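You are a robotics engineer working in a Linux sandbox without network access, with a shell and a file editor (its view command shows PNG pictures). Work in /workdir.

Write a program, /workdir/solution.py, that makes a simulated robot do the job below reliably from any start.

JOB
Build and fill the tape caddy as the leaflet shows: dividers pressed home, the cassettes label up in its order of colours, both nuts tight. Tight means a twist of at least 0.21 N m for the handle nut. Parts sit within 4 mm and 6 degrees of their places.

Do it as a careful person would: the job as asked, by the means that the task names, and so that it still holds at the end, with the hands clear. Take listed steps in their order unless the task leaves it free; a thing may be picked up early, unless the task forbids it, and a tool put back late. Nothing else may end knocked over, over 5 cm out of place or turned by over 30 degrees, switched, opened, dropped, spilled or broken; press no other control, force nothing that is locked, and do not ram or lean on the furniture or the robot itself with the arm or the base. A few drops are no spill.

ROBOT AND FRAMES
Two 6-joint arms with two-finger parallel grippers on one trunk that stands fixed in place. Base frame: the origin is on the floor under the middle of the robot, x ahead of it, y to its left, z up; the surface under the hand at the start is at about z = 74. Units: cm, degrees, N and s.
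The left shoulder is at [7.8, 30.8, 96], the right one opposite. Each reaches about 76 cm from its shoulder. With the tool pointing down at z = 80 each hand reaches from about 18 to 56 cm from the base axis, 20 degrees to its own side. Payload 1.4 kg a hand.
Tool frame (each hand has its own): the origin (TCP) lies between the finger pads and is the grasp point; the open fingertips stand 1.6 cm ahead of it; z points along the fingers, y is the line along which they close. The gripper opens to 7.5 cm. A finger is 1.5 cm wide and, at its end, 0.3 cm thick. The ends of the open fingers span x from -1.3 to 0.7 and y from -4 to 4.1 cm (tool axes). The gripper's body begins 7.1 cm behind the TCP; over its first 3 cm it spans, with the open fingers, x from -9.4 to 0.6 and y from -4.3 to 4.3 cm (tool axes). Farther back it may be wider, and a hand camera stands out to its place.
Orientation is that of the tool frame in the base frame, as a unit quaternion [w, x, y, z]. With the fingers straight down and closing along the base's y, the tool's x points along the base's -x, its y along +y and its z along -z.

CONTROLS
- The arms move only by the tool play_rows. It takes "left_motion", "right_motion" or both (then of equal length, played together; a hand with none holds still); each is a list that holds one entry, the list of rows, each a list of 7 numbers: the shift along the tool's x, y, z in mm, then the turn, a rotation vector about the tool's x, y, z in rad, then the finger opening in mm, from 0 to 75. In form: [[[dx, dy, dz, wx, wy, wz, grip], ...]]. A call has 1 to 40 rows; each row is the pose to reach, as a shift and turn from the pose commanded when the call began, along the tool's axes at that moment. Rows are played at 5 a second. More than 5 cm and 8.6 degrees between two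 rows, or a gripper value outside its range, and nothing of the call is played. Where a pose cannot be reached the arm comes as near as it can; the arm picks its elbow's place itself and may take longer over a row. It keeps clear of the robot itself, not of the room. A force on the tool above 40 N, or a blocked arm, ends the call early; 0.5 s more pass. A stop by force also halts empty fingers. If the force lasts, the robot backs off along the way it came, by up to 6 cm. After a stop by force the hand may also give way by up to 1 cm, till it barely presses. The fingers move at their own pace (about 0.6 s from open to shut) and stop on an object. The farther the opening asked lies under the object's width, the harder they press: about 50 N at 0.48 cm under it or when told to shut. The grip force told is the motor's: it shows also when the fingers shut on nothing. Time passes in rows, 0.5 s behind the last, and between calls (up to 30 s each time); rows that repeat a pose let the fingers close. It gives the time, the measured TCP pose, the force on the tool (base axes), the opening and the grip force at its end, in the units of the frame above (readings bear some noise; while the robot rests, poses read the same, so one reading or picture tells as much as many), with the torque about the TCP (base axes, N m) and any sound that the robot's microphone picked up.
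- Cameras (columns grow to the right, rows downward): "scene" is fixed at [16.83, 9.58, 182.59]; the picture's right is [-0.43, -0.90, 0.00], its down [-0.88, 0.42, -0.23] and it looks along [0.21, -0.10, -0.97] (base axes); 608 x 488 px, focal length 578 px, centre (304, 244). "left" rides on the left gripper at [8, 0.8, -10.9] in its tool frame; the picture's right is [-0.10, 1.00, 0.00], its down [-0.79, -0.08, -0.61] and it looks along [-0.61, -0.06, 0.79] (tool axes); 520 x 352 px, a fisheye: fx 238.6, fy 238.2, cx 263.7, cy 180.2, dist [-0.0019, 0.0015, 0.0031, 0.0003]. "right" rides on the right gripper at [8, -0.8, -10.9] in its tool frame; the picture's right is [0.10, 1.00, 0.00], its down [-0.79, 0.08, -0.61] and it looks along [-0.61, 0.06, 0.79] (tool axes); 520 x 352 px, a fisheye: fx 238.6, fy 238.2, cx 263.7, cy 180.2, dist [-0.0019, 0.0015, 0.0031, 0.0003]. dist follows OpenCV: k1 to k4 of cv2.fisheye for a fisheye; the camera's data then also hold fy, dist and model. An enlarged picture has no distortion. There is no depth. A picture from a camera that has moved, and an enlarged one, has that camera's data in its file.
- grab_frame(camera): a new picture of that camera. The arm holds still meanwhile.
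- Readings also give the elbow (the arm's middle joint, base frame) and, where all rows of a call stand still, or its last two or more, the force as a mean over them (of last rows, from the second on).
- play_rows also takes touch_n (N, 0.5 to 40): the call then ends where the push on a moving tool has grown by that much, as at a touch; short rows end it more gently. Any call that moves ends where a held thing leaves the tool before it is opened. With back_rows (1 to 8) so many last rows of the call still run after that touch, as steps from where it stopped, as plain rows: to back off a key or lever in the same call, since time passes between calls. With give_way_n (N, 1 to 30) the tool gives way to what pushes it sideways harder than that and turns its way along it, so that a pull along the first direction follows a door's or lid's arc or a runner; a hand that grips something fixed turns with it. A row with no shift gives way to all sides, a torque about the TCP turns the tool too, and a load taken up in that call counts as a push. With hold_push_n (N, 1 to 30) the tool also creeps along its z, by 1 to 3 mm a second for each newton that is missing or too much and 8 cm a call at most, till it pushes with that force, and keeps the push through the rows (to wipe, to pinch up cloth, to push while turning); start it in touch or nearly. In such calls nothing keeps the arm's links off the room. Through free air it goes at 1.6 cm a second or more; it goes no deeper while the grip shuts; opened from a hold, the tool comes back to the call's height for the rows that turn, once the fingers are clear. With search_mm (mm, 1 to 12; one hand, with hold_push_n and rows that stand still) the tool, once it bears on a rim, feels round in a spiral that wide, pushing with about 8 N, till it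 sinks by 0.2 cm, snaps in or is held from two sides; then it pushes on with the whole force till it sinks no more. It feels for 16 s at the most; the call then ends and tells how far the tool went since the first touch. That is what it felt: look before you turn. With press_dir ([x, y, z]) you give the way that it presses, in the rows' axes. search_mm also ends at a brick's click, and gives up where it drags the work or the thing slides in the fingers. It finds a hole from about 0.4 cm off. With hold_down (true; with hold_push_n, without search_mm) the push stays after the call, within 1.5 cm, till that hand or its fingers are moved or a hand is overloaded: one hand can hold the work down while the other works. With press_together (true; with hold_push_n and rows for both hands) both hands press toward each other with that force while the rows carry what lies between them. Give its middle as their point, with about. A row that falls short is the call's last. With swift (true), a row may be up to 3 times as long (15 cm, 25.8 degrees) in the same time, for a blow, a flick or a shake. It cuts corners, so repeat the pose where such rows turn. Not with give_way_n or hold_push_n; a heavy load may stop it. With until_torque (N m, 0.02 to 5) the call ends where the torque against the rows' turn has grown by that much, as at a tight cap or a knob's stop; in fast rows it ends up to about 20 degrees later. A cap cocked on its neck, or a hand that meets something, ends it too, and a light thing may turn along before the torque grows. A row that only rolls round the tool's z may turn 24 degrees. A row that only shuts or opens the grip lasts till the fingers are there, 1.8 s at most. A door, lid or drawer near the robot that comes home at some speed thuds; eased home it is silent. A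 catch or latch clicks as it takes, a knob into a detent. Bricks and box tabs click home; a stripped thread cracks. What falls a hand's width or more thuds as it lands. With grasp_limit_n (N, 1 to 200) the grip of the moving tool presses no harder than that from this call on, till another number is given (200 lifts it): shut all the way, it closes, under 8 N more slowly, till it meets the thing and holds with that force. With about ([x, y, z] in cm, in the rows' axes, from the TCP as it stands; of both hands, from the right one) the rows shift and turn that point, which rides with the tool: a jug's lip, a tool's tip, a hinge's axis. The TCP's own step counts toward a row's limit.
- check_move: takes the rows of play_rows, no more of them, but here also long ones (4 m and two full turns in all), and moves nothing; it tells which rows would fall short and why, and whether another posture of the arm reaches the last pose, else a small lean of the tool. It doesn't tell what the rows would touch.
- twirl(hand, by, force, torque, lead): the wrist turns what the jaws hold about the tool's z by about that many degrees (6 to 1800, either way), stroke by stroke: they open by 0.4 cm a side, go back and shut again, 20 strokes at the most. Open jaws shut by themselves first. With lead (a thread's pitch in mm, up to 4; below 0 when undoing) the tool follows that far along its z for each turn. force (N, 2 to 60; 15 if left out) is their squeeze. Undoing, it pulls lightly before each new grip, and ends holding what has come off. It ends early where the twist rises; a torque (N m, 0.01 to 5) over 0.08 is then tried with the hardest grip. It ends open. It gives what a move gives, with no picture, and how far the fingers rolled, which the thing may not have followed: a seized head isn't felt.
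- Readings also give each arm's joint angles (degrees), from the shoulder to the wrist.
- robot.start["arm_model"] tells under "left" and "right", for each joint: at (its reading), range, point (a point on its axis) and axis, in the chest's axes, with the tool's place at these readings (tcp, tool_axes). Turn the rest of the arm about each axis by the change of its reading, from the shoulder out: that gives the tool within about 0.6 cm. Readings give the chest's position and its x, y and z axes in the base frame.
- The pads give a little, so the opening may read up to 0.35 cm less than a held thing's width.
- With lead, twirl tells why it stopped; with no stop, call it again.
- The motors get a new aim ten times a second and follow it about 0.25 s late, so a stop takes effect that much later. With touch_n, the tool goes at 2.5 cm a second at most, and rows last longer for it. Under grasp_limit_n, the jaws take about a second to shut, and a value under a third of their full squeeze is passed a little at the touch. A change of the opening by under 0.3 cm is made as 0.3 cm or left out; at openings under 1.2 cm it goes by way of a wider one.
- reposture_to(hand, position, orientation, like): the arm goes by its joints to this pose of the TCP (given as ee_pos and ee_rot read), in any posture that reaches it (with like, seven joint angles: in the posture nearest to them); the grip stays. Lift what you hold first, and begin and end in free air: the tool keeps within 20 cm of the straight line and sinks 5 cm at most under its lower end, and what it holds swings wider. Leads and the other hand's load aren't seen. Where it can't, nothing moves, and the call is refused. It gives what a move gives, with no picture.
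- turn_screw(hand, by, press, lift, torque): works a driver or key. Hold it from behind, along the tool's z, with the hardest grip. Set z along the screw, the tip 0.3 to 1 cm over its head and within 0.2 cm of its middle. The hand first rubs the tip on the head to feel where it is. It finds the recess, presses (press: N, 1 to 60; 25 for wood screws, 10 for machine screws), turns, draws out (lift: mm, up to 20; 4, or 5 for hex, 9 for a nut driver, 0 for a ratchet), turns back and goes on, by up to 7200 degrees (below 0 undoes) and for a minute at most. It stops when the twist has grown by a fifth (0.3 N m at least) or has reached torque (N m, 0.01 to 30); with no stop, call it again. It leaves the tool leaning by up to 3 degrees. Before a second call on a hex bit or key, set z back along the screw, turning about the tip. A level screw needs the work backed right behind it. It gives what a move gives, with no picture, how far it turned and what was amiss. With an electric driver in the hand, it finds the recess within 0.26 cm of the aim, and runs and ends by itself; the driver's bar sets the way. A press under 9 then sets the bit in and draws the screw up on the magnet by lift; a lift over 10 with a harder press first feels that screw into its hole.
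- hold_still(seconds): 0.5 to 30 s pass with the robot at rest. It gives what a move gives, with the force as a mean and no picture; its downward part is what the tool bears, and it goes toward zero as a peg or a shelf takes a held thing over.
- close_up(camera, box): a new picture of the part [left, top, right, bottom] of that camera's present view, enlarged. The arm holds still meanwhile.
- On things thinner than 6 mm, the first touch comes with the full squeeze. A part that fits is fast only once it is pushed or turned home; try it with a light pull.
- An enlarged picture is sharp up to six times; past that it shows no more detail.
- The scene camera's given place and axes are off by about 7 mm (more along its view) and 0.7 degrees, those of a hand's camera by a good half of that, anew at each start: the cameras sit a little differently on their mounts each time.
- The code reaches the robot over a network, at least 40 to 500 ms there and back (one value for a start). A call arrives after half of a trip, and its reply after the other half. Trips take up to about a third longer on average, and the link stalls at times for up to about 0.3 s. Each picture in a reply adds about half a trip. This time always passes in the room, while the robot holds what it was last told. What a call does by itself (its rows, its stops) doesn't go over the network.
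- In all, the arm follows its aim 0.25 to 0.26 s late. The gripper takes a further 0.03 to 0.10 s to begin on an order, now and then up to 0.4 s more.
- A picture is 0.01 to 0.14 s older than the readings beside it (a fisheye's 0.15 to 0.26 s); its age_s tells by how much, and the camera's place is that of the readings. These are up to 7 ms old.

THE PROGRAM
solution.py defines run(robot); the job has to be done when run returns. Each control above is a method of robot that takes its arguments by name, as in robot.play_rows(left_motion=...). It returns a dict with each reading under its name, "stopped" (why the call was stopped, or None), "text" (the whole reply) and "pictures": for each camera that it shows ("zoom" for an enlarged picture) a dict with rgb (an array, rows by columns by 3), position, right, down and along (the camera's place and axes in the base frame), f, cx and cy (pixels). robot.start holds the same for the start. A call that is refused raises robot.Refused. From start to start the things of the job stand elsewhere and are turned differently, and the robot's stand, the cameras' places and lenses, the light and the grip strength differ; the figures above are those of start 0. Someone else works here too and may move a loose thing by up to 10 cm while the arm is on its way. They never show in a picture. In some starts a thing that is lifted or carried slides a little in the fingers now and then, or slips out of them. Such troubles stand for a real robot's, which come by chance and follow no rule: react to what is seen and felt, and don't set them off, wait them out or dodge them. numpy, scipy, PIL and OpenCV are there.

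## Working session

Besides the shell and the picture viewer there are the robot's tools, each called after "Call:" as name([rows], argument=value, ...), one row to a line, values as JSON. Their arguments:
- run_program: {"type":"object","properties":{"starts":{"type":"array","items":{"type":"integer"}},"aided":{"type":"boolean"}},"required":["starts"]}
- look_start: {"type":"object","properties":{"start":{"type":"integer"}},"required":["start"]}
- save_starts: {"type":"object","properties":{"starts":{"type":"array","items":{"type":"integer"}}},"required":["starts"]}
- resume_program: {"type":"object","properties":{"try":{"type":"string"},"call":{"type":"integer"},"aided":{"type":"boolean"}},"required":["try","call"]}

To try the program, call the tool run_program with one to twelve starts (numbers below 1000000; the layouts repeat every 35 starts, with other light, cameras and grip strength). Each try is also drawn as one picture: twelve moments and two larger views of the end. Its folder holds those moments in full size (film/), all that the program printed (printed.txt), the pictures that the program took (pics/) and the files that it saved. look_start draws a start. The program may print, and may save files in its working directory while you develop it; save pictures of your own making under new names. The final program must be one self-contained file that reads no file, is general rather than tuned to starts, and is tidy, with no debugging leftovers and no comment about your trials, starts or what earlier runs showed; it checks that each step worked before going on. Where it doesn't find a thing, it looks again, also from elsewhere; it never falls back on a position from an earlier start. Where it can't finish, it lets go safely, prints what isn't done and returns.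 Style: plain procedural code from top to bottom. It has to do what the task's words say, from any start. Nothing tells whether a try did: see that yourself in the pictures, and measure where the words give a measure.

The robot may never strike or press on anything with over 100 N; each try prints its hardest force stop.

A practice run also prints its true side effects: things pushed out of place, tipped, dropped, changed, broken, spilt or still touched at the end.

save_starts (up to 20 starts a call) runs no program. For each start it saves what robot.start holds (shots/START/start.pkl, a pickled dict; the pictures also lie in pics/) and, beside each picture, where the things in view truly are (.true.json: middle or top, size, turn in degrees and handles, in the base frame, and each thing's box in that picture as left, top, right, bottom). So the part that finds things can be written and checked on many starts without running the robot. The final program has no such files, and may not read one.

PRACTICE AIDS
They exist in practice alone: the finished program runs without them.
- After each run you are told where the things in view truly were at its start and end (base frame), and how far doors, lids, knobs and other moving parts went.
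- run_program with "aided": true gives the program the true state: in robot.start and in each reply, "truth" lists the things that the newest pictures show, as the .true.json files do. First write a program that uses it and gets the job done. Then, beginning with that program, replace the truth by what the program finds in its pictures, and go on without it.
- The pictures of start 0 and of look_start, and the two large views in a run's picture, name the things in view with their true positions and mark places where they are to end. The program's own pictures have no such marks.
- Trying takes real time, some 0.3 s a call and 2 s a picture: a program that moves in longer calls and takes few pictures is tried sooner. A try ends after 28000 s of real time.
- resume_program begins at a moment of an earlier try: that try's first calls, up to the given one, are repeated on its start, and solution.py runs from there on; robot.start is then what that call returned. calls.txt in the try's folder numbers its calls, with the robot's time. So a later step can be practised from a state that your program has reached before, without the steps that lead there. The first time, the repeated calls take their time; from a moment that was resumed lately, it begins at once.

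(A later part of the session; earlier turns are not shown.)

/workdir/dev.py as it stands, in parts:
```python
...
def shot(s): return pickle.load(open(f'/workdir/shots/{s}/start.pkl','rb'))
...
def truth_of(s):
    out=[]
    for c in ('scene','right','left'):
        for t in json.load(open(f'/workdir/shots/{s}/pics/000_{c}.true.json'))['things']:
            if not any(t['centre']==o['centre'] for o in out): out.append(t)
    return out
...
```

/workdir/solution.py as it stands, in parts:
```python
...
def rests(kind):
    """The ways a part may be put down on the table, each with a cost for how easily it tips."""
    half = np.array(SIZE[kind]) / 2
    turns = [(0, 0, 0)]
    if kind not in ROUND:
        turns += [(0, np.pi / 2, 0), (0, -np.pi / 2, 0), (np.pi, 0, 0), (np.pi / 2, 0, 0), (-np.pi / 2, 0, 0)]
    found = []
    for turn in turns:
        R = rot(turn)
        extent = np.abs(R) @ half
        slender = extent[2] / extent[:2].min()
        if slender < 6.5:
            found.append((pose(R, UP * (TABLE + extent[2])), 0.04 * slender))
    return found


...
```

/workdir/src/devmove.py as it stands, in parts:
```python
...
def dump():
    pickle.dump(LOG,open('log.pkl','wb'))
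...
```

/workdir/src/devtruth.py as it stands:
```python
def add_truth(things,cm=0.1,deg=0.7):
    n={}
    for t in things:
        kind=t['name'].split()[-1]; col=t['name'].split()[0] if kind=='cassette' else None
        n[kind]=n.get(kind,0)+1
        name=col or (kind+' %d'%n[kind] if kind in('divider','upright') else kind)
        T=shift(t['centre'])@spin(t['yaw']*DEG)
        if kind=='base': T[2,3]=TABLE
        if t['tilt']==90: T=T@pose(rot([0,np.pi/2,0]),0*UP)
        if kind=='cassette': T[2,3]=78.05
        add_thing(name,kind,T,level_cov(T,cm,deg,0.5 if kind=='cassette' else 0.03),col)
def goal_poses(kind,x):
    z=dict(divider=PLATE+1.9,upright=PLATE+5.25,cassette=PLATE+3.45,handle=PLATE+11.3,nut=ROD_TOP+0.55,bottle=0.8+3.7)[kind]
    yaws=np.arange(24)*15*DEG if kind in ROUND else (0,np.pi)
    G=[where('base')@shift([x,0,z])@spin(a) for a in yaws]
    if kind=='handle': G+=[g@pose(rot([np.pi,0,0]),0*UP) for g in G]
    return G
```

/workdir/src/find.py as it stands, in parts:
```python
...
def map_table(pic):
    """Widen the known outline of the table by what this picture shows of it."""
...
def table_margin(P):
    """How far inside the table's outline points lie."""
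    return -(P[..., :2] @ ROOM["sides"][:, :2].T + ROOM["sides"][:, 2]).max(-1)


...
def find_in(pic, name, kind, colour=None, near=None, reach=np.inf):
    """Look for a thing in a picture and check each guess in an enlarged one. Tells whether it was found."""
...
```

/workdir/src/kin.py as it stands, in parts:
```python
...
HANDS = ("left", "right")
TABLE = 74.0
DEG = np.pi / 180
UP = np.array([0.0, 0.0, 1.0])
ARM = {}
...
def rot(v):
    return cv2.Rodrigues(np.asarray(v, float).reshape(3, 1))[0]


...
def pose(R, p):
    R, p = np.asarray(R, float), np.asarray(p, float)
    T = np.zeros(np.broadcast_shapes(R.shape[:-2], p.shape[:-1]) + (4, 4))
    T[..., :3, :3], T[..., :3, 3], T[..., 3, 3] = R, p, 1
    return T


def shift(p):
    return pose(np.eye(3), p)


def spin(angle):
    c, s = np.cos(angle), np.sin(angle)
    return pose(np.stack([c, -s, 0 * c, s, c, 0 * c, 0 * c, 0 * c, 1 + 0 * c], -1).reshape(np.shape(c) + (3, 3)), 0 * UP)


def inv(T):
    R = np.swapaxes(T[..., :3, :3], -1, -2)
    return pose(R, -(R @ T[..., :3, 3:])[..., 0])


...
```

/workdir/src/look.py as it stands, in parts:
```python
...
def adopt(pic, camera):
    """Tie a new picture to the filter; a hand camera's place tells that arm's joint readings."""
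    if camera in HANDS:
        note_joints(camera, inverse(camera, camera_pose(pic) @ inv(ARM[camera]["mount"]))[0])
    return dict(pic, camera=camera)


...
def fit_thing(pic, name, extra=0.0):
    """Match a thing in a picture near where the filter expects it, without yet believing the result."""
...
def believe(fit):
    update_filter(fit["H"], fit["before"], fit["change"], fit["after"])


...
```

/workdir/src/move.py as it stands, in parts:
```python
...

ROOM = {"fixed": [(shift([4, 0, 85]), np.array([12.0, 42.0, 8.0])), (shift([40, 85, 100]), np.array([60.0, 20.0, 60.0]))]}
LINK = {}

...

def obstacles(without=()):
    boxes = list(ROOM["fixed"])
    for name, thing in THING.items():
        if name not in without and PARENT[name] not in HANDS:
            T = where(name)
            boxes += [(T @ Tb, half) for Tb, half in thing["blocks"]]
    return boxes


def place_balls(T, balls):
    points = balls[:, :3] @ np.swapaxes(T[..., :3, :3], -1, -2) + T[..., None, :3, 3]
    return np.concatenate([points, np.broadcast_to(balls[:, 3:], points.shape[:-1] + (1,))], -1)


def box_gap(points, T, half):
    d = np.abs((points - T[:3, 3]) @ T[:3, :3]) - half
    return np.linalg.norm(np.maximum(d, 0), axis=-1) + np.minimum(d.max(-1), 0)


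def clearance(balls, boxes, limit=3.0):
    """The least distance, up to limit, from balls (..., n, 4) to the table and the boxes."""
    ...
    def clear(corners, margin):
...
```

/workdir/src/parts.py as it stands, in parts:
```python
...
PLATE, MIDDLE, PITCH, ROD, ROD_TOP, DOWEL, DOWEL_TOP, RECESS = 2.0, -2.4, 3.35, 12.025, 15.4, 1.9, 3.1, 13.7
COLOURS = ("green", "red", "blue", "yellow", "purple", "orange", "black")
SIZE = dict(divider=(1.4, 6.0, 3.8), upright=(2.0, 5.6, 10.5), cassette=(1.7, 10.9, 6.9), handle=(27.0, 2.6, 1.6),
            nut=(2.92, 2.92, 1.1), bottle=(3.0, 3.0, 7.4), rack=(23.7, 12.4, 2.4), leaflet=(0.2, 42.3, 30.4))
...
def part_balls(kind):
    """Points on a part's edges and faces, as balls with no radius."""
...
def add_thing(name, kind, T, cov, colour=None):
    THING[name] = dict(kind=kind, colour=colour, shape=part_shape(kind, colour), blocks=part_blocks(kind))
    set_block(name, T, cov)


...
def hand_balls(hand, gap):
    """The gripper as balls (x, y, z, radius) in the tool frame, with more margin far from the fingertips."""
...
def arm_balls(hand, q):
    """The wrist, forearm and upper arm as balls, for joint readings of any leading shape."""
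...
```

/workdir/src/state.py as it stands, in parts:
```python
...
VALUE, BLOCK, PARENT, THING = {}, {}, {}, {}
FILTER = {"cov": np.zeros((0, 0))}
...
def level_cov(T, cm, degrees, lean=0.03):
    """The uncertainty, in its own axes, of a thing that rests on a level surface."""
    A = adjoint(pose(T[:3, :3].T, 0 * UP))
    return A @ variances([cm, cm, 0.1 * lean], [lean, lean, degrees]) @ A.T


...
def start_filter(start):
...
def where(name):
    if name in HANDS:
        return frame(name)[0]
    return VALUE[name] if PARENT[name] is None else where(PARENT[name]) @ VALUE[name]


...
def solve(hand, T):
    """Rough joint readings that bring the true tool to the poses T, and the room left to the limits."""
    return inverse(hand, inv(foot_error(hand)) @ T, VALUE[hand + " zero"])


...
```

Call:
resume_program(try="011_start0", call=59, aided=true)

```text
start 0: the program ran to its end; ended at 166 s after 25 calls; force stops 0; side effects: tc divider3 is still touched; picture: runs/013_start0/film.png
truly, at the start (base frame, cm): caddy base middle [45.0, -1.0, 81.7], turned -90.0 degrees; caddy upright middle [44.5, -25.1, 79.2], turned -116.0 degrees; caddy upright middle [44.5, -33.1, 79.2], turned -112.0 degrees; caddy handle middle [32.9, -5.9, 74.8], turned 80.0 degrees; head cleaner bottle middle [31.7, -24.2, 77.7], turned -170.0 degrees; green cassette middle [36.6, 28.6, 78.0], turned -83.0 degrees; red cassette middle [35.3, 38.4, 78.0], turned -83.0 degrees; blue cassette middle [37.4, 22.0, 78.0], turned -83.0 degrees; yellow cassette middle [36.1, 31.8, 78.0], turned -83.0 degrees; purple cassette middle [34.9, 41.6, 78.0], turned -83.0 degrees; orange cassette middle [37.0, 25.3, 78.0], turned -83.0 degrees; black cassette middle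 [35.7, 35.1, 78.0], turned -83.0 degrees; tape divider middle [38.0, -24.4, 74.7], turned 0.0 degrees; tape divider middle [54.5, -38.0, 74.7], turned 166.0 degrees; tape divider middle [31.2, -31.5, 74.7], turned -102.0 degrees; tape divider middle [57.1, 4.8, 74.7], turned 44.0 degrees
truly, at the end (base frame, cm): caddy base middle [45.0, -1.0, 81.7], turned -90.0 degrees; caddy upright middle [44.5, -25.1, 79.2], turned -116.0 degrees; caddy upright middle [44.5, -33.1, 79.2], turned -112.0 degrees; caddy handle middle [32.9, -5.9, 74.8], turned 80.0 degrees; green cassette middle [36.6, 28.6, 78.0], turned -83.0 degrees; red cassette middle [35.3, 38.4, 78.0], turned -83.0 degrees; blue cassette middle [37.4, 22.0, 78.0], turned -83.0 degrees; yellow cassette middle [36.1, 31.8, 78.0], turned -83.0 degrees; purple cassette middle [34.9, 41.6, 78.0], turned -83.0 degrees; orange cassette middle [37.0, 25.3, 78.0], turned -83.0 degrees; black cassette middle [35.7, 35.1, 78.0], turned -83.0 degrees; tape divider middle [38.0, -24.4, 74.7], turned 0.0 degrees; tape divider middle [54.5, -38.0, 74.7], turned 166.0 degrees; tape divider middle [45.0, -0.3, 77.9], turned 90.0 degrees; tape divider middle [57.1, 4.8, 74.7], turned 44.0 degrees; tape divider middle [54.0, -23.9, 74.7], turned 124.0 degrees
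```

```bash
cd /workdir; cat $(ls -d runs/*/ | tail -1)log.txt | grep -v 'close_up ODD' | cut -c1-420
```

```text
[61 137s 75] down pos [44.82 -0.27 79.45] F [0.1 0.  1.3] M [-0.01  0.   -0.02] gap 1.32 grip 49.9
[61 137s 75] 2.19
[62 139s 79] push 5 pos [44.81 -0.28 79.24] F [0.53 0.28 5.6 ] M [-0.02  0.   -0.01] gap 1.32 grip 50.2
[62 139s 79] 0.0837 clock: 139.2
left_ee_pos: [41.29, 12.91, 89.19]
left_ee_rot: [0.355, 0.859, 0.365, 0.054]
left_force: [0.1, 0.7, 1.3]
left_mean force: [0.22, 0.15, 0.88]
left_wrist_torque: [0.0, 0.07, 0.02]
left_finger_gap: 7.5
left_grip_force: 0.1
left_joint angles: [21.9, 2.2, 0.0, 135.7, 6.1, 66.5, -104.3]
left_
[63 140s 80]   after pos [44.81 -0.28 79.24] F [0.45 0.33 6.36] M [-0.02  0.01  0.01] gap 1.32 grip 50.4
[63 140s 80] 0.0837
[64 140s 81] [([45.0, -0.2, 78.0], 90.0, 1)] [([45.0, -1.0, 81.7], -90.0, 0)]
[65 143s 85] play_rows ODD {'heard': 'snap'}
[65 143s 85] push 10 pos [44.79 -0.34 79.05] F [-0.5  -0.48  9.52] M [-0.04 -0.11 -0.04] gap 1.32 grip 49.9
[65 143s 85] -1.81 
[66 144s 87]   after pos [44.78 -0.34 79.05] F [-1.03 -0.37  7.76] M [-0.01 -0.04  0.  ] gap 1.32 grip 49.9
[66 144s 87] -1.81
[67 144s 88] [([45.0, -0.3, 77.9], 90.0, 0)] [([45.0, -1.0, 81.7], -90.0, 0)]
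[68 147s 93] push 15 pos [44.76 -0.34 78.95] F [-0.17 -0.52 14.86] M [-0.03  0.01  0.01] gap 1.32 grip 50.3
[68 147s 93] -2.81 
[69 148s 95]   after pos [44.76 -0.34 78.95] F [ 0.44 -0.09 15.33] M [-0.05 -0.01 -0.05] gap 1.32 grip 50.3
[69 148s 95] -2.81
[70 148s 96] [([45.0, -0.3, 77.9], 90.0, 0)] [([45.0, -1.0, 81.7], -90.0, 0)]
[71 151s 100] push 20 pos [44.74 -0.37 78.82] F [-0.87 -1.21 19.42] M [-0.15  0.1  -0.04] gap 1.32 grip 49.6
[71 151s 100] -4.11 
[72 152s 102]   after pos [44.74 -0.36 78.82] F [ 0.15 -0.57 22.45] M [-0.13  0.05 -0.05] gap 1.32 grip 50
[72 152s 102] -4.11
[73 152s 103] [([45.0, -0.3, 77.9], 90.0, 0)] [([45.0, -1.0, 81.7], -90.0, 0)]
[74 155s 108] push 25 pos [44.72 -0.42 78.77] F [-1.71 -1.64 23.94] M [-0.12 -0.01 -0.07] gap 1.32 grip 49.8
[74 155s 108] -4.61 
[75 156s 110]   after pos [44.72 -0.42 78.77] F [-2.06 -2.12 24.17] M [-0.16  0.   -0.05] gap 1.32 grip 49.8
[75 156s 110] -4.61
[76 156s 111] [([45.0, -0.3, 77.9], 90.0, 0)] [([45.0, -1.0, 81.7], -90.0, 0)]
[77 159s 115] push 30 pos [44.52 -0.48 78.48] F [-2.11 -2.34 28.82] M [-0.14 -0.03 -0.05] gap 1.32 grip 50.4
[77 159s 115] -7.58 
[78 160s 117]   after pos [44.52 -0.47 78.48] F [-1.14 -1.79 29.39] M [-0.14 -0.03 -0.09] gap 1.32 grip 50.2
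[78 160s 117] -7.58
[79 160s 119] [([45.0, -0.3, 77.9], 90.0, 0)] [([45.0, -1.0, 81.7], -90.0, 0)]
[80 162s 121] pull pos [44.54 -0.48 78.57] F [-1.33 -1.82 28.59] M [-0.13 -0.01 -0.08] gap 1.32 grip 50.3
[80 162s 121] -6.59
[81 163s 124] pull pos [44.59 -0.47 78.63] F [-0.64 -1.22 26.76] M [-0.16  0.07 -0.07] gap 1.32 grip 49.8
[81 163s 124] -6.01
[82 164s 126] pull pos [44.66 -0.35 78.79] F [-0.52 -0.59 24.84] M [-0.19  0.04 -0.07] gap 1.32 grip 49.8
[82 164s 126] -4.44
[83 166s 128] pull pos [44.7  -0.37 78.84] F [-0.68 -0.55 22.21] M [-0.22  0.05 -0.07] gap 1.32 grip 49.9
[83 166s 128] -3.95
[84 166s 130] [([45.0, -0.3, 77.9], 90.0, 0)] [([45.0, -1.0, 81.7], -90.0, 0)]
```

```bash
cd /workdir
cp src/plan.py old/plan_v1.py
cat > src/plan.py <<'E'


# ---------------------------------------------------------------- choosing grasps and regrasps

PAD = np.array([(x, 0, z, 0) for z in np.arange(1.45, -1.6, -0.3) for x in np.arange(0.45, -0.7 - 0.85 * (1.6 - z), -0.3)])
ROUND = ("nut", "bottle")
PICK_PATH = [shift(h * UP) for h in (0, 1.5, 3.5)]


@lru_cache(None)
def grasps(kind):
    """Tool poses in a part's frame, with the width to grip and a cost for each."""
    half, found, angles = np.array(SIZE[kind]) / 2, [], np.arange(72) * 5 * DEG
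    palm = np.array([(x, 0, -5.6, 0) for x in range(-9, 2)])
    for i in ([1] if kind in ROUND else np.flatnonzero(half < 3.5)):
        plane = [(i + 1) % 3, (i + 2) % 3]
        face = dict(nut=np.array([0.55, 0.7]), bottle=np.array([1.5, 0.7])).get(kind, half[plane])
        spots = [np.linspace(-1, 1, min(2 * int(h / 1.6) + 3, 9)) * (h - min(0.9, 0.5 * h)) for h in face]
        spots = dict(nut=[(0.2, 0.3, 0.42, 0.55), (-0.2, 0, 0.2)], bottle=[(-0.8, 0, 0.7), (0,)]).get(kind, spots)
        for sign in ((1,) if kind in ROUND else (1, -1)):
            R = np.zeros((72, 3, 3))
            R[:, i, 1], R[:, plane, 2] = sign, np.column_stack([np.cos(angles), np.sin(angles)])
            R[:, :, 0] = np.cross(R[:, :, 1], R[:, :, 2])
            for centre in np.stack(np.meshgrid(*spots), -1).reshape(-1, 2) @ np.eye(3)[plane]:
                T = pose(R, centre - R[:, :, 2])
                pads = place_balls(T, PAD)[..., :3]
                inside = (np.abs(pads[..., plane]) < face).all(-1)
                area = 0.09 * inside.sum(1)
                middle = (pads * inside[..., None]).sum(1) / np.maximum(inside.sum(1), 1)[:, None]
                cost = 0.35 / np.maximum(area, 0.3) + 0.03 * np.linalg.norm(middle, axis=1) + 0.25 * (area > 5)
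                cost += 0.6 * (half[i] > 3.2) + (1.5 * np.abs(middle[:, 0]) if kind in ROUND else 0)
                ok = (area > 0.55) & (box_gap(place_balls(T, palm)[..., :3], np.eye(4), half).min(1) > 0.3)
                found += [(g, 2 * half[i], c) for g, c in zip(T[ok], cost[ok])]
    return tuple(np.array(v) for v in zip(*found))


def opening_for(kind, width):
    return np.minimum(width + (0.9 if kind == "cassette" else 1.4), 7.5)


@lru_cache(None)
def rests(kind):
    """The ways a part may be put down on the table: its pose, a cost for how easily it tips, and the grasps
    that keep the fingers level and the gripper off the table."""
    half, G, found = np.array(SIZE[kind]) / 2, grasps(kind)[0], []
    turns = [(0, 0, 0), (0, 90, 0), (0, -90, 0), (180, 0, 0), (90, 0, 0), (-90, 0, 0)]
    for R in [rot(np.radians(turn)) for turn in turns[:1 if kind in ROUND else 6]]:
        extent = np.abs(R) @ half
        T = pose(R, UP * (TABLE + extent[2]))
        ok = (np.abs((T @ G)[:, 2, 1]) < 0.1) & ((T @ G)[:, 2, 2] < 0.1)
        ok[ok] = clearance(place_balls(T @ G[ok], hand_balls("left", 3.0)), []) > 0.17
        if extent[2] / extent[:2].min() < 6.5:
            found.append((T, 0.04 * extent[2] / extent[:2].min(), ok))
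    return found


def reach_cost(hand, T, path):
    """A cost for tool poses from the room in the arm's joints along a path; infinite where there is none."""
    room = np.min([solve(hand, step @ T)[1] for step in path], 0)
    cost = 0.5 * np.clip(1 - room / 16, 0, 1) ** 2 + 0.15 * (1 + T[..., 2, 2]) + 0.6 * (room < 4)
    return np.where(room > 1.5, cost, np.inf)


def crowd_cost(hand, T, opening, path, boxes):
    """A cost for tool poses from how near the gripper and the arm come to other things along a path."""
    gap = np.full(len(T), 1.5)
    for step in path:
        for width in np.unique(opening):
            some = np.flatnonzero((opening == width) & (gap > 0.17))
            there = step @ T[some]
            balls = [place_balls(there, hand_balls(hand, width)), arm_balls(hand, solve(hand, there)[0])[..., :5, :]]
            gap[some] = np.minimum(gap[some], clearance(np.concatenate(balls, -2), boxes, 1.5))
    return np.where(gap > 0.17, 0.25 * (1 - gap / 1.5) + 0.06 / np.maximum(gap, 0.1), np.inf)


def free_spots(kind, boxes, count):
    """Places on the table, spread out, with the most room round them."""
    x, y = np.meshgrid(np.arange(24, 62, 1.5), np.arange(-48, 48, 1.5))
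    P = np.column_stack([x.ravel(), y.ravel(), np.full(x.size, TABLE + 0.5)])
    room = np.min([box_gap(P, T, half) for T, half in boxes], 0)
    near, far = np.sort([np.hypot(*(P - ARM[hand]["foot"])[:, :2].T) for hand in HANDS], 0)
    need = min(max(SIZE[kind][:2]) / 2, 5)
    score = np.minimum(room, 11) - 0.4 * np.maximum(near - 42, 0) - 0.04 * np.maximum(far - 48, 0)
    score[(room < need + 1.5) | (table_margin(P) < need + 2)] = -np.inf
    spots = []
    for k in range(count):
        best = np.argmax(score - 0.5 * np.maximum(far - 48, 0) * (k % 3 == 1))
        if np.isfinite(score[best]):
            spots.append(P[best] * [1, 1, 0])
            score -= 6 * np.exp(-np.sum((P - P[best]) ** 2, 1) / 7.0 ** 2)
            score[best] = -np.inf
    return spots


def table_poses(kind, boxes, count):
    """Poses in which a part could be put down: (pose, cost, usable grasps, number of the place)."""
    found, corners = [], part_balls(kind)[:, :3]
    for n, spot in enumerate(free_spots(kind, boxes, count)):
        near = [(T, half) for T, half in boxes if box_gap(spot + TABLE * UP, T, half) < max(SIZE[kind]) + 2]
        for rest, toll, usable in rests(kind):
            T = shift(spot) @ spin(np.arange(0, 360, 20) * DEG) @ rest
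            P = place_balls(T, part_balls(kind))[..., :3]
            room = np.min([table_margin(P).min(1)] + [box_gap(P, *block).min(1) for block in near], 0)
            found += [(t, toll, usable, n if kind in ROUND else len(found) + k) for k, t in enumerate(T[room > 1.3])]
    return found


def plan_transfer(name, goals, path, liking=None, without=(), spots=9):
    """The cheapest chain of picks and puts that brings a part to one of the goal poses, where the hand follows
    the path. Gives the cost and a list of steps (hand, pose picked at, grasp, width, pose put at)."""
    kind, holder = THING[name]["kind"], PARENT[name]
    boxes, (G, width, own) = obstacles([name, *without]), grasps(kind)
    starts = [where(name) @ spin(a * DEG) for a in range(0, 360, 15 if kind in ROUND else 360)]
    if holder in HANDS:
        G, width, own = np.r_[G, [inv(VALUE[name])]], np.r_[width, THING[name]["width"]], np.r_[own, 0]
        starts = starts[:1]
    places, n = starts + list(goals), len(G)
    ends, group = len(places), [0] * len(starts) + [1] * len(goals)

    def costs(T, some, steps):
        return np.concatenate([reach_cost(hand, T @ G[some], steps) + own[some] + 0.5 for hand in HANDS], -1)

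    def check(k, columns, row):
        """Add to a place's costs what its surroundings ask."""
        for h, hand in enumerate(HANDS):
            some = np.flatnonzero((columns // n == h) & np.isfinite(row))
            g, at_goal = columns[some] % n, group[k] == 1
            row[some] += crowd_cost(hand, places[k] @ G[g], opening_for(kind, width[g]), path if at_goal else PICK_PATH, boxes)
            row[some] += liking(places[k], G[g]) if liking and at_goal else 0

    def cheapest(M):
        at, trail, best = np.where(np.equal(group, 0), 0.0, np.inf), [], (np.inf, [])
        for _ in range(4):
            holding = (at[:, None] + M).min(0)
            put = (holding + M).min(1)
            trail.append((at, holding, put))
            k = np.argmin(np.where(np.equal(group, 1), put, np.inf))
            if group[k] == 1 and put[k] < best[0]:
                best = (put[k], [])
                for step in range(len(trail) - 1, -1, -1):
                    g = np.argmin(trail[step][1] + M[k])
                    source = np.argmin(trail[step][0] + M[:, g])
                    best[1].insert(0, (source, g, k))
                    k = np.argmin(np.where(np.equal(group, group[source]), trail[step - 1][2], np.inf))
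            at = np.full(max(group) + 1, np.inf)
            np.minimum.at(at, group, put)
            at[:2] = np.inf
            at = at[group]
            if at.min() + 1.4 > best[0]:
                break
        return best

    columns, M = np.arange(2 * n), np.full((ends, 2 * n), np.inf, np.float32)
    for k, T in enumerate(places):
        some = np.flatnonzero((np.abs((T @ G)[:, 2, 1]) < 0.5) & ((T @ G)[:, 2, 2] < 0.25))
        if k == 0 and holder in HANDS:
            M[0, HANDS.index(holder) * n + n - 1] = 0
            continue
        M[k, np.r_[some, some + n]] = costs(T, some, path if group[k] else PICK_PATH[::2])
        check(k, columns, M[k])
    total, chain = cheapest(M)
    first, last = M[:len(starts)].min(0), M[len(starts):].min(0)
    if total > 3.4 and spots and np.isfinite(first.min() + last.min()):
        staged, rng = table_poses(kind, boxes, spots), np.random.default_rng(0)
        usable = {id(u): np.r_[u, True][:n] for _, _, u, _ in staged}
        wanted = np.zeros(n, bool)
        for u in usable.values():
            for cost in (*first.reshape(2, n), *last.reshape(2, n), own):
                order = np.argsort(np.where(u, cost + 0.4 * rng.random(n), np.inf))[:22]
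                wanted[order[np.isfinite(cost[order])]] = True
        some = np.flatnonzero(wanted | (first.reshape(2, n).min(0) == 0))
        columns = np.r_[some, some + n]
        M = np.vstack([M[:, columns], np.full((len(staged), len(columns)), np.inf, np.float32)])
        places, group = places + [p[0] for p in staged], group + [2 + p[3] for p in staged]
        for key, u in usable.items():
            rows, inner = np.flatnonzero([id(p[2]) == key for p in staged]), np.flatnonzero(u[some])
            T = np.array(places)[ends + rows, None]
            cost = costs(T, some[inner], PICK_PATH[::2]) + staged[rows[0]][1] + 0.15
            cost[np.tile((np.abs((T @ G[some[inner]])[..., 2, 1]) > 0.35), 2)] = np.inf
            M[np.ix_(ends + rows, np.r_[inner, inner + len(some)])] = cost
        checked = set(range(ends))
        while True:
            total, chain = cheapest(M)
            doubtful = {k for step in chain for k in step[::2]} - checked
            if not doubtful:
                break
            for k in doubtful:
                check(k, columns, M[k])
            checked |= doubtful
            if len(checked) > ends + 250:
                M[[k not in checked for k in range(len(M))]] = np.inf
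    return total, [(HANDS[columns[g] // n], places[a], G[columns[g] % n], width[columns[g] % n], places[b]) for a, g, b in chain]
E
python - <<'E'
p='/workdir/src/plan.py'; s=open(p).read()
s=s.replace("    found, corners = [], part_balls(kind)[:, :3]\n","    found = []\n")
open(p,'w').write(s)
p='/workdir/src/move.py'; s=open(p).read()
a=s.index('ROOM = {'); b=s.index('LINK = {}')
s=s[:a]+'ROOM = {}\n'+s[b:]
a=s.index('def obstacles'); b=s.index('def place_balls')
s=s[:a]+'''def obstacles(without=()):
    """Boxes to keep off: the robot's stand, the walls at the table's ends and all things not in a hand.
    While a thing's place is unknown, all the space in which it could stand counts too."""
    ends = min(ROOM["outline"][:, 1].min(), -55), max(ROOM["outline"][:, 1].max(), 58)
    boxes = [(shift([4, 0, 85]), np.array([12.0, 42.0, 8.0]))]
    boxes += [(shift([40, y + 21 * np.sign(y), 100]), np.array([70.0, 20.0, 70.0])) for y in ends]
    if ROOM.get("unsure"):
        boxes.append((shift([60, 0, TABLE]), np.array([40.0, 80.0, ROOM["unsure"]])))
    for name, thing in THING.items():
        if name not in without and PARENT[name] not in HANDS:
            T = where(name)
            boxes += [(T @ Tb, half) for Tb, half in thing["blocks"]]
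    return boxes


'''+s[b:]
open(p,'w').write(s)
E
cat > t23.py <<'E'
# build offline worlds for layouts 0-19 from the start pictures + truth
exec(open('dev.py').read())
log=lambda *w:0
for s in range(20):
    st=shot(s); THING.clear(); ROOM.clear(); start_filter(st); tr=truth_of(s); add_truth(tr,0.06,0.5)
    pic=adopt(st['pictures']['scene'],'scene'); snapshot=lambda *a:dict(pic); map_table(pic)
    for n in sorted(THING,key=lambda n:n not in('base','handle')):
        f=fit_thing(pic,n)
        if f['share']>0.5 and f['count']>10: believe(f)
    ROOM.pop('outline'); map_table(pic); o=ROOM['outline']; x0=o[:,0].min()+0.7; y0=o[:,1].min() if s!=1 else -75
    ROOM['outline']=np.array([[x0,y0],[x0,y0+136],[x0+72,y0],[x0+72,y0+136]]); ROOM['sides']=ConvexHull(ROOM['outline']).equations
    cs=[n for n in THING if n in COLOURS]
    if 'yellow' in THING:
        T=where('yellow').copy(); T[2,3]=75.2; add_thing('rack','rack',T,level_cov(T,.1,1)); THING['rack']['shape']=THING['rack']['shape'][:1]
    for name in ['leaflet','handle','bottle','upright 1','upright 2']+['divider %d'%k for k in range(1,7)]+['nut 1','nut 2']:
        if name not in THING: find_in(pic,name,name.split()[0])
    print(s,'missing',[n for n in ['leaflet','rack','base','handle','bottle','upright 1','upright 2']+['divider %d'%k for k in range(1,7)]+['nut 1','nut 2']+list(COLOURS) if n not in THING])
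    pickle.dump((VALUE,BLOCK,PARENT,THING,FILTER,ARM,ROOM),open(f'v/world{s}.pkl','wb'))
E
python t23.py
```

```text
0 missing ['divider 5', 'divider 6']
1 missing ['nut 1', 'nut 2']
2 missing ['divider 5', 'divider 6']
3 missing ['nut 1', 'nut 2']
4 missing ['divider 6']
5 missing ['divider 5', 'divider 6']
6 missing ['divider 5', 'divider 6']
7 missing ['nut 1', 'nut 2']
8 missing []
9 missing ['divider 5', 'divider 6']
10 missing ['divider 6']
11 missing ['divider 6', 'nut 2']
12 missing ['divider 5', 'divider 6']
13 missing ['nut 2']
14 missing ['divider 5', 'divider 6', 'nut 2']
15 missing ['leaflet', 'divider 6']
16 missing ['leaflet']
17 missing ['divider 6', 'nut 1', 'nut 2']
18 missing ['divider 6', 'nut 1', 'nut 2']
19 missing ['leaflet', 'nut 2']
```

```bash
cd /workdir; cat > src/goal.py <<'E'


# ---------------------------------------------------------------- where the parts belong

SEAT = dict(divider=PLATE + 1.9, upright=PLATE + 5.25, cassette=PLATE + 3.45, handle=PLATE + 11.3,
            nut=ROD_TOP + 0.55, bottle=4.5)
ENTRY = dict(divider=1.1, upright=13.4, cassette=3.8, handle=2.9, nut=0.0, bottle=1.2)
HOVER = dict(divider=4.5, upright=15.0, cassette=8.0, handle=4.5, nut=1.8, bottle=4.0)


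def about(point, angle):
    """A turn about the plumb line through a point."""
    return shift(point) @ spin(angle) @ shift(-np.asarray(point))


def plan_fitting(name, x, **options):
    """Plan how to bring a part to its seat at x along the base."""
    kind = THING[name]["kind"]
    seat = where("base") @ shift([x, 0, SEAT[kind]])
    goals = [seat @ spin(a * DEG) for a in range(0, 360, 15 if kind in ROUND else 180)]
    goals += [T @ pose(rot([np.pi, 0, 0]), 0 * UP) for T in goals if kind == "handle"]
    path = [shift(h * UP) for h in np.unique([0, ENTRY[kind] / 2, ENTRY[kind] + 0.4, HOVER[kind]])]
    if kind == "nut":
        path += [about(seat[:3, 3], -a * DEG) for a in (35, 70)]

    def liking(T, G):
        """Hold a part by its thin sides, and one that must be pressed home where the push goes through it."""
        across = np.abs(G[:, 1 if kind == "handle" else 0, 1]) < 0.9
        return 2.0 * across * (kind not in ROUND) + 1.5 * (1 + (T @ G)[:, 2, 2]) * (1 if kind == "divider" else 0.3)

    return plan_transfer(name, goals, path, liking, **options)
E
cat > t24.py <<'E'
import os; os.environ['MORE']='goal'
exec(open('dev.py').read())
def load(s):
    for d,x in zip((VALUE,BLOCK,PARENT,THING,FILTER,ARM,ROOM),pickle.load(open(f'v/world{s}.pkl','rb'))): d.clear(); d.update(x)
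def do(names,x):
    best=None
    for n in names:
        t0=time.time(); c,ch=plan_fitting(n,x); TT.append(time.time()-t0)
        if ch:
            VALUE[n]=ch[-1][4]; out.append('%s:%s%.1f'%(n[:3],''.join(h[0][0] for h in ch),c)); return n
    out.append('%s:FAIL'%names[0]); n=names[0]; VALUE[n]=where('base')@shift([x,0,SEAT[THING[n]['kind']]]); return n
for s in map(int,sys.argv[1:]):
    load(s); out=[]; TT=[]
    for kind,xs in (('divider',[MIDDLE+PITCH*(k-2.5) for k in range(6)]),('upright',[MIDDLE-ROD,MIDDLE+ROD])):
        left=[n for n in THING if THING[n]['kind']==kind]
        for x in xs:
            if left: left.remove(do(left,x))
            else: add_thing('x%f'%x,kind,where('base')@shift([x,0,SEAT[kind]]),np.eye(6))
    for k,c in enumerate(COLOURS): do([c],MIDDLE+PITCH*(k-3))
    do(['handle'],MIDDLE)
    left=[n for n in THING if THING[n]['kind']=='nut']
    for x in (MIDDLE-ROD,MIDDLE+ROD):
        if left: left.remove(do(left,x))
    do(['bottle'],RECESS)
    print(s,where('base')[:2,3].round(),' '.join(out),'t %.0f max %.1f'%(sum(TT),max(TT)),flush=True)
E
export OMP_NUM_THREADS=1 OPENBLAS_NUM_THREADS=1; (python t24.py 0 1 2 3 4 5 6 7 8 9 > v/o1.txt 2>&1 &) ; python t24.py 10 11 12 13 14 15 16 17 18 19 > v/o2.txt 2>&1; sleep 20; cat v/o1.txt v/o2.txt
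```

```text
0 [45. -1.] div:rrl7.0 div:rr4.7 div:rl4.2 div:lll7.0 upr:l1.9 upr:r1.6 gre:l2.3 red:l1.9 blu:l1.9 yel:l1.9 pur:l1.7 ora:l1.7 bla:ll4.0 han:l1.9 nut:l2.2 nut:r2.6 bot:r1.6 t 13 max 2.7
1 [57. -6.] div:rl5.2 div:rrl7.3 div:rr4.5 div:rrr6.9 div:rrr7.1 div:rl5.6 upr:r1.9 upr:r1.7 gre:l2.2 red:l2.1 blu:l2.2 yel:l2.2 pur:l2.0 ora:r2.1 bla:l2.7 han:l2.8 bot:r1.6 t 9 max 2.0
2 [64. 17.] divider 1:FAIL div:rl4.5 div:rl5.5 divider 3:FAIL upr:rl3.7 upr:r2.3 gre:l2.2 red:l2.1 blu:l2.1 yel:l2.1 pur:l1.8 ora:l1.9 bla:l2.0 handle:FAIL nut:l2.8 nut:l3.1 bot:r2.0 t 5 max 1.3
3 [50. -1.] div:rr5.2 div:rr5.2 div:rl5.4 div:rrr7.1 div:rr4.9 div:rr7.3 upr:r1.9 upr:r1.6 gre:l2.2 red:l2.0 blu:l2.0 yel:l2.0 pur:l1.8 ora:l1.8 bla:l2.0 han:l2.0 bot:r1.4 t 10 max 2.2
4 [55. -0.] div:rl4.9 div:rl4.8 div:rr4.7 div:rr4.4 div:rr5.2 upr:rl3.9 upr:r1.7 gre:l2.1 red:l2.0 blu:l2.1 yel:l2.3 pur:l2.5 ora:r2.3 bla:lr4.0 han:l2.0 nut:l3.0 nut:lr6.3 bot:r2.1 t 9 max 1.4
5 [54. -1.] div:rr5.0 div:rr4.7 div:rl5.3 div:rr5.4 upr:r3.3 upr:r1.7 gre:l2.2 red:l2.0 blu:l2.1 yel:l2.1 pur:l1.8 ora:l2.0 bla:l2.0 han:l2.2 nut:l3.0 nut:lr5.8 bot:lr4.4 t 8 max 1.2
6 [48. -2.] div:rl5.2 div:rl4.7 div:rl5.3 div:rr4.3 upr:r1.9 upr:r1.9 gre:l2.2 red:l1.9 blu:l1.9 yel:l2.0 pur:l1.7 ora:l1.8 bla:l2.1 han:l2.0 nut:l2.4 nut:l3.1 bot:r1.6 t 8 max 1.4
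7 [49.  3.] div:l4.7 div:rr5.1 div:rr5.0 div:rr4.5 div:rl4.3 div:r4.9 upr:r2.1 upr:r1.6 gre:l2.2 red:l1.9 blu:l1.9 yel:l1.9 pur:l1.7 ora:l1.7 bla:l2.0 han:l1.8 bot:r1.4 t 8 max 1.2
8 [56. -6.] div:rr5.2 div:rr4.2 div:rl5.1 div:rl5.1 div:rl5.2 div:lr5.3 upr:r1.6 upr:r2.1 gre:l2.3 red:l2.3 blu:l2.3 yel:l2.2 pur:l1.9 ora:l1.8 bla:l2.0 han:r2.1 nut:lr5.6 nut:l2.9 bot:rl3.5 t 10 max 1.5
9 [47. -0.] div:rl4.9 div:rl4.2 div:rr4.7 div:rrl7.2 upr:r1.9 upr:r1.6 gre:l2.2 red:l1.9 blu:l1.9 yel:l1.9 pur:l1.7 ora:l1.7 bla:l2.0 han:l1.9 nut:l2.2 nut:l2.9 bot:r1.6 t 10 max 2.1
10 [55.  5.] div:rrr7.1 div:rl4.2 div:rr4.8 div:rr4.9 div:rr4.8 upr:r1.9 upr:r1.7 gre:ll4.2 red:l2.0 blu:l2.0 yel:l2.1 pur:l1.8 ora:l2.0 bla:lr4.0 han:l2.0 nut:l2.2 nut:l3.0 bot:r1.8 t 14 max 3.2
11 [51. 12.] div:rl4.6 div:rl5.4 div:rl4.7 div:ll4.4 div:rl4.2 upr:rl3.9 upr:r1.7 gre:l2.2 red:l1.9 blu:l1.9 yel:l1.9 pur:l1.6 ora:l1.7 bla:l2.0 handle:FAIL nut:l2.8 bot:r1.6 t 7 max 1.1
12 [52.  8.] div:rl5.2 div:rl4.3 div:rl4.2 div:rl5.5 upr:rl3.8 upr:r3.6 gre:l2.2 red:l1.9 blu:l1.9 yel:l2.0 pur:l1.7 ora:l1.7 bla:l2.0 han:l1.8 nut:l2.2 nut 1:FAIL bot:r1.7 t 8 max 0.8
13 [50. -1.] div:rr5.8 div:rr6.3 div:lr5.5 div:rl5.4 div:rr4.3 div:rr8.0 upr:r1.9 upr:r1.7 gre:l2.2 red:l2.0 blu:l2.0 yel:l2.0 pur:l1.8 ora:l1.8 bla:l2.0 han:l2.0 nut:l2.2 bot:r1.4 t 9 max 1.4
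14 [47. -1.] div:rr5.0 div:rr4.8 div:rr5.2 div:rrr6.7 upr:r1.6 upr:r1.8 gre:ll4.2 red:ll4.3 blu:r2.2 yel:l2.3 pur:l2.2 ora:l2.0 bla:ll4.0 han:r1.8 nut:l3.0 bot:rl3.2 t 10 max 1.9
15 [49. -0.] div:rl5.5 div:rrl6.9 div:rr5.1 div:rr4.7 div:rrr7.2 upr:r2.6 upr:r1.6 gre:l2.2 red:l1.9 blu:l1.9 yel:l2.0 pur:l1.7 ora:l1.8 bla:l2.0 han:l2.0 nut:l2.2 nut:l3.0 bot:r1.6 t 11 max 2.3
16 [50. -1.] div:rl5.2 div:rr5.0 div:rl4.4 div:rr4.4 div:rr4.7 div:r4.7 upr:l2.1 upr:r3.6 gre:l2.2 red:l2.0 blu:l2.0 yel:l2.0 pur:l1.8 ora:l1.8 bla:l2.0 han:l2.0 nut:l2.7 nut:l3.0 bot:r2.0 t 9 max 0.9
17 [50. -1.] div:rl5.0 div:rl4.4 div:rl4.5 div:rrr6.8 div:rl5.2 upr:r2.0 upr:r1.6 gre:l2.2 red:l1.9 blu:l2.0 yel:l2.0 pur:l1.8 ora:l1.8 bla:l2.0 han:l2.0 bot:r1.7 t 9 max 2.8
18 [50.  9.] div:rl5.4 div:rl5.7 div:rl5.5 div:rl4.2 div:rrl7.3 upr:rl3.6 upr:r1.7 gre:l2.2 red:l1.9 blu:l1.9 yel:l1.9 pur:l1.7 ora:l1.7 bla:l2.0 han:l1.8 bot:r1.4 t 10 max 2.4
19 [49. -1.] div:rl5.2 div:r1.8 div:rl4.3 div:rr4.4 div:rr5.1 div:r4.8 upr:r2.2 upr:r1.6 gre:l2.2 red:l2.0 blu:l2.0 yel:l2.0 pur:l1.8 ora:l1.8 bla:l2.0 han:r2.0 nut:l2.5 bot:r1.6 t 8 max 1.1
```

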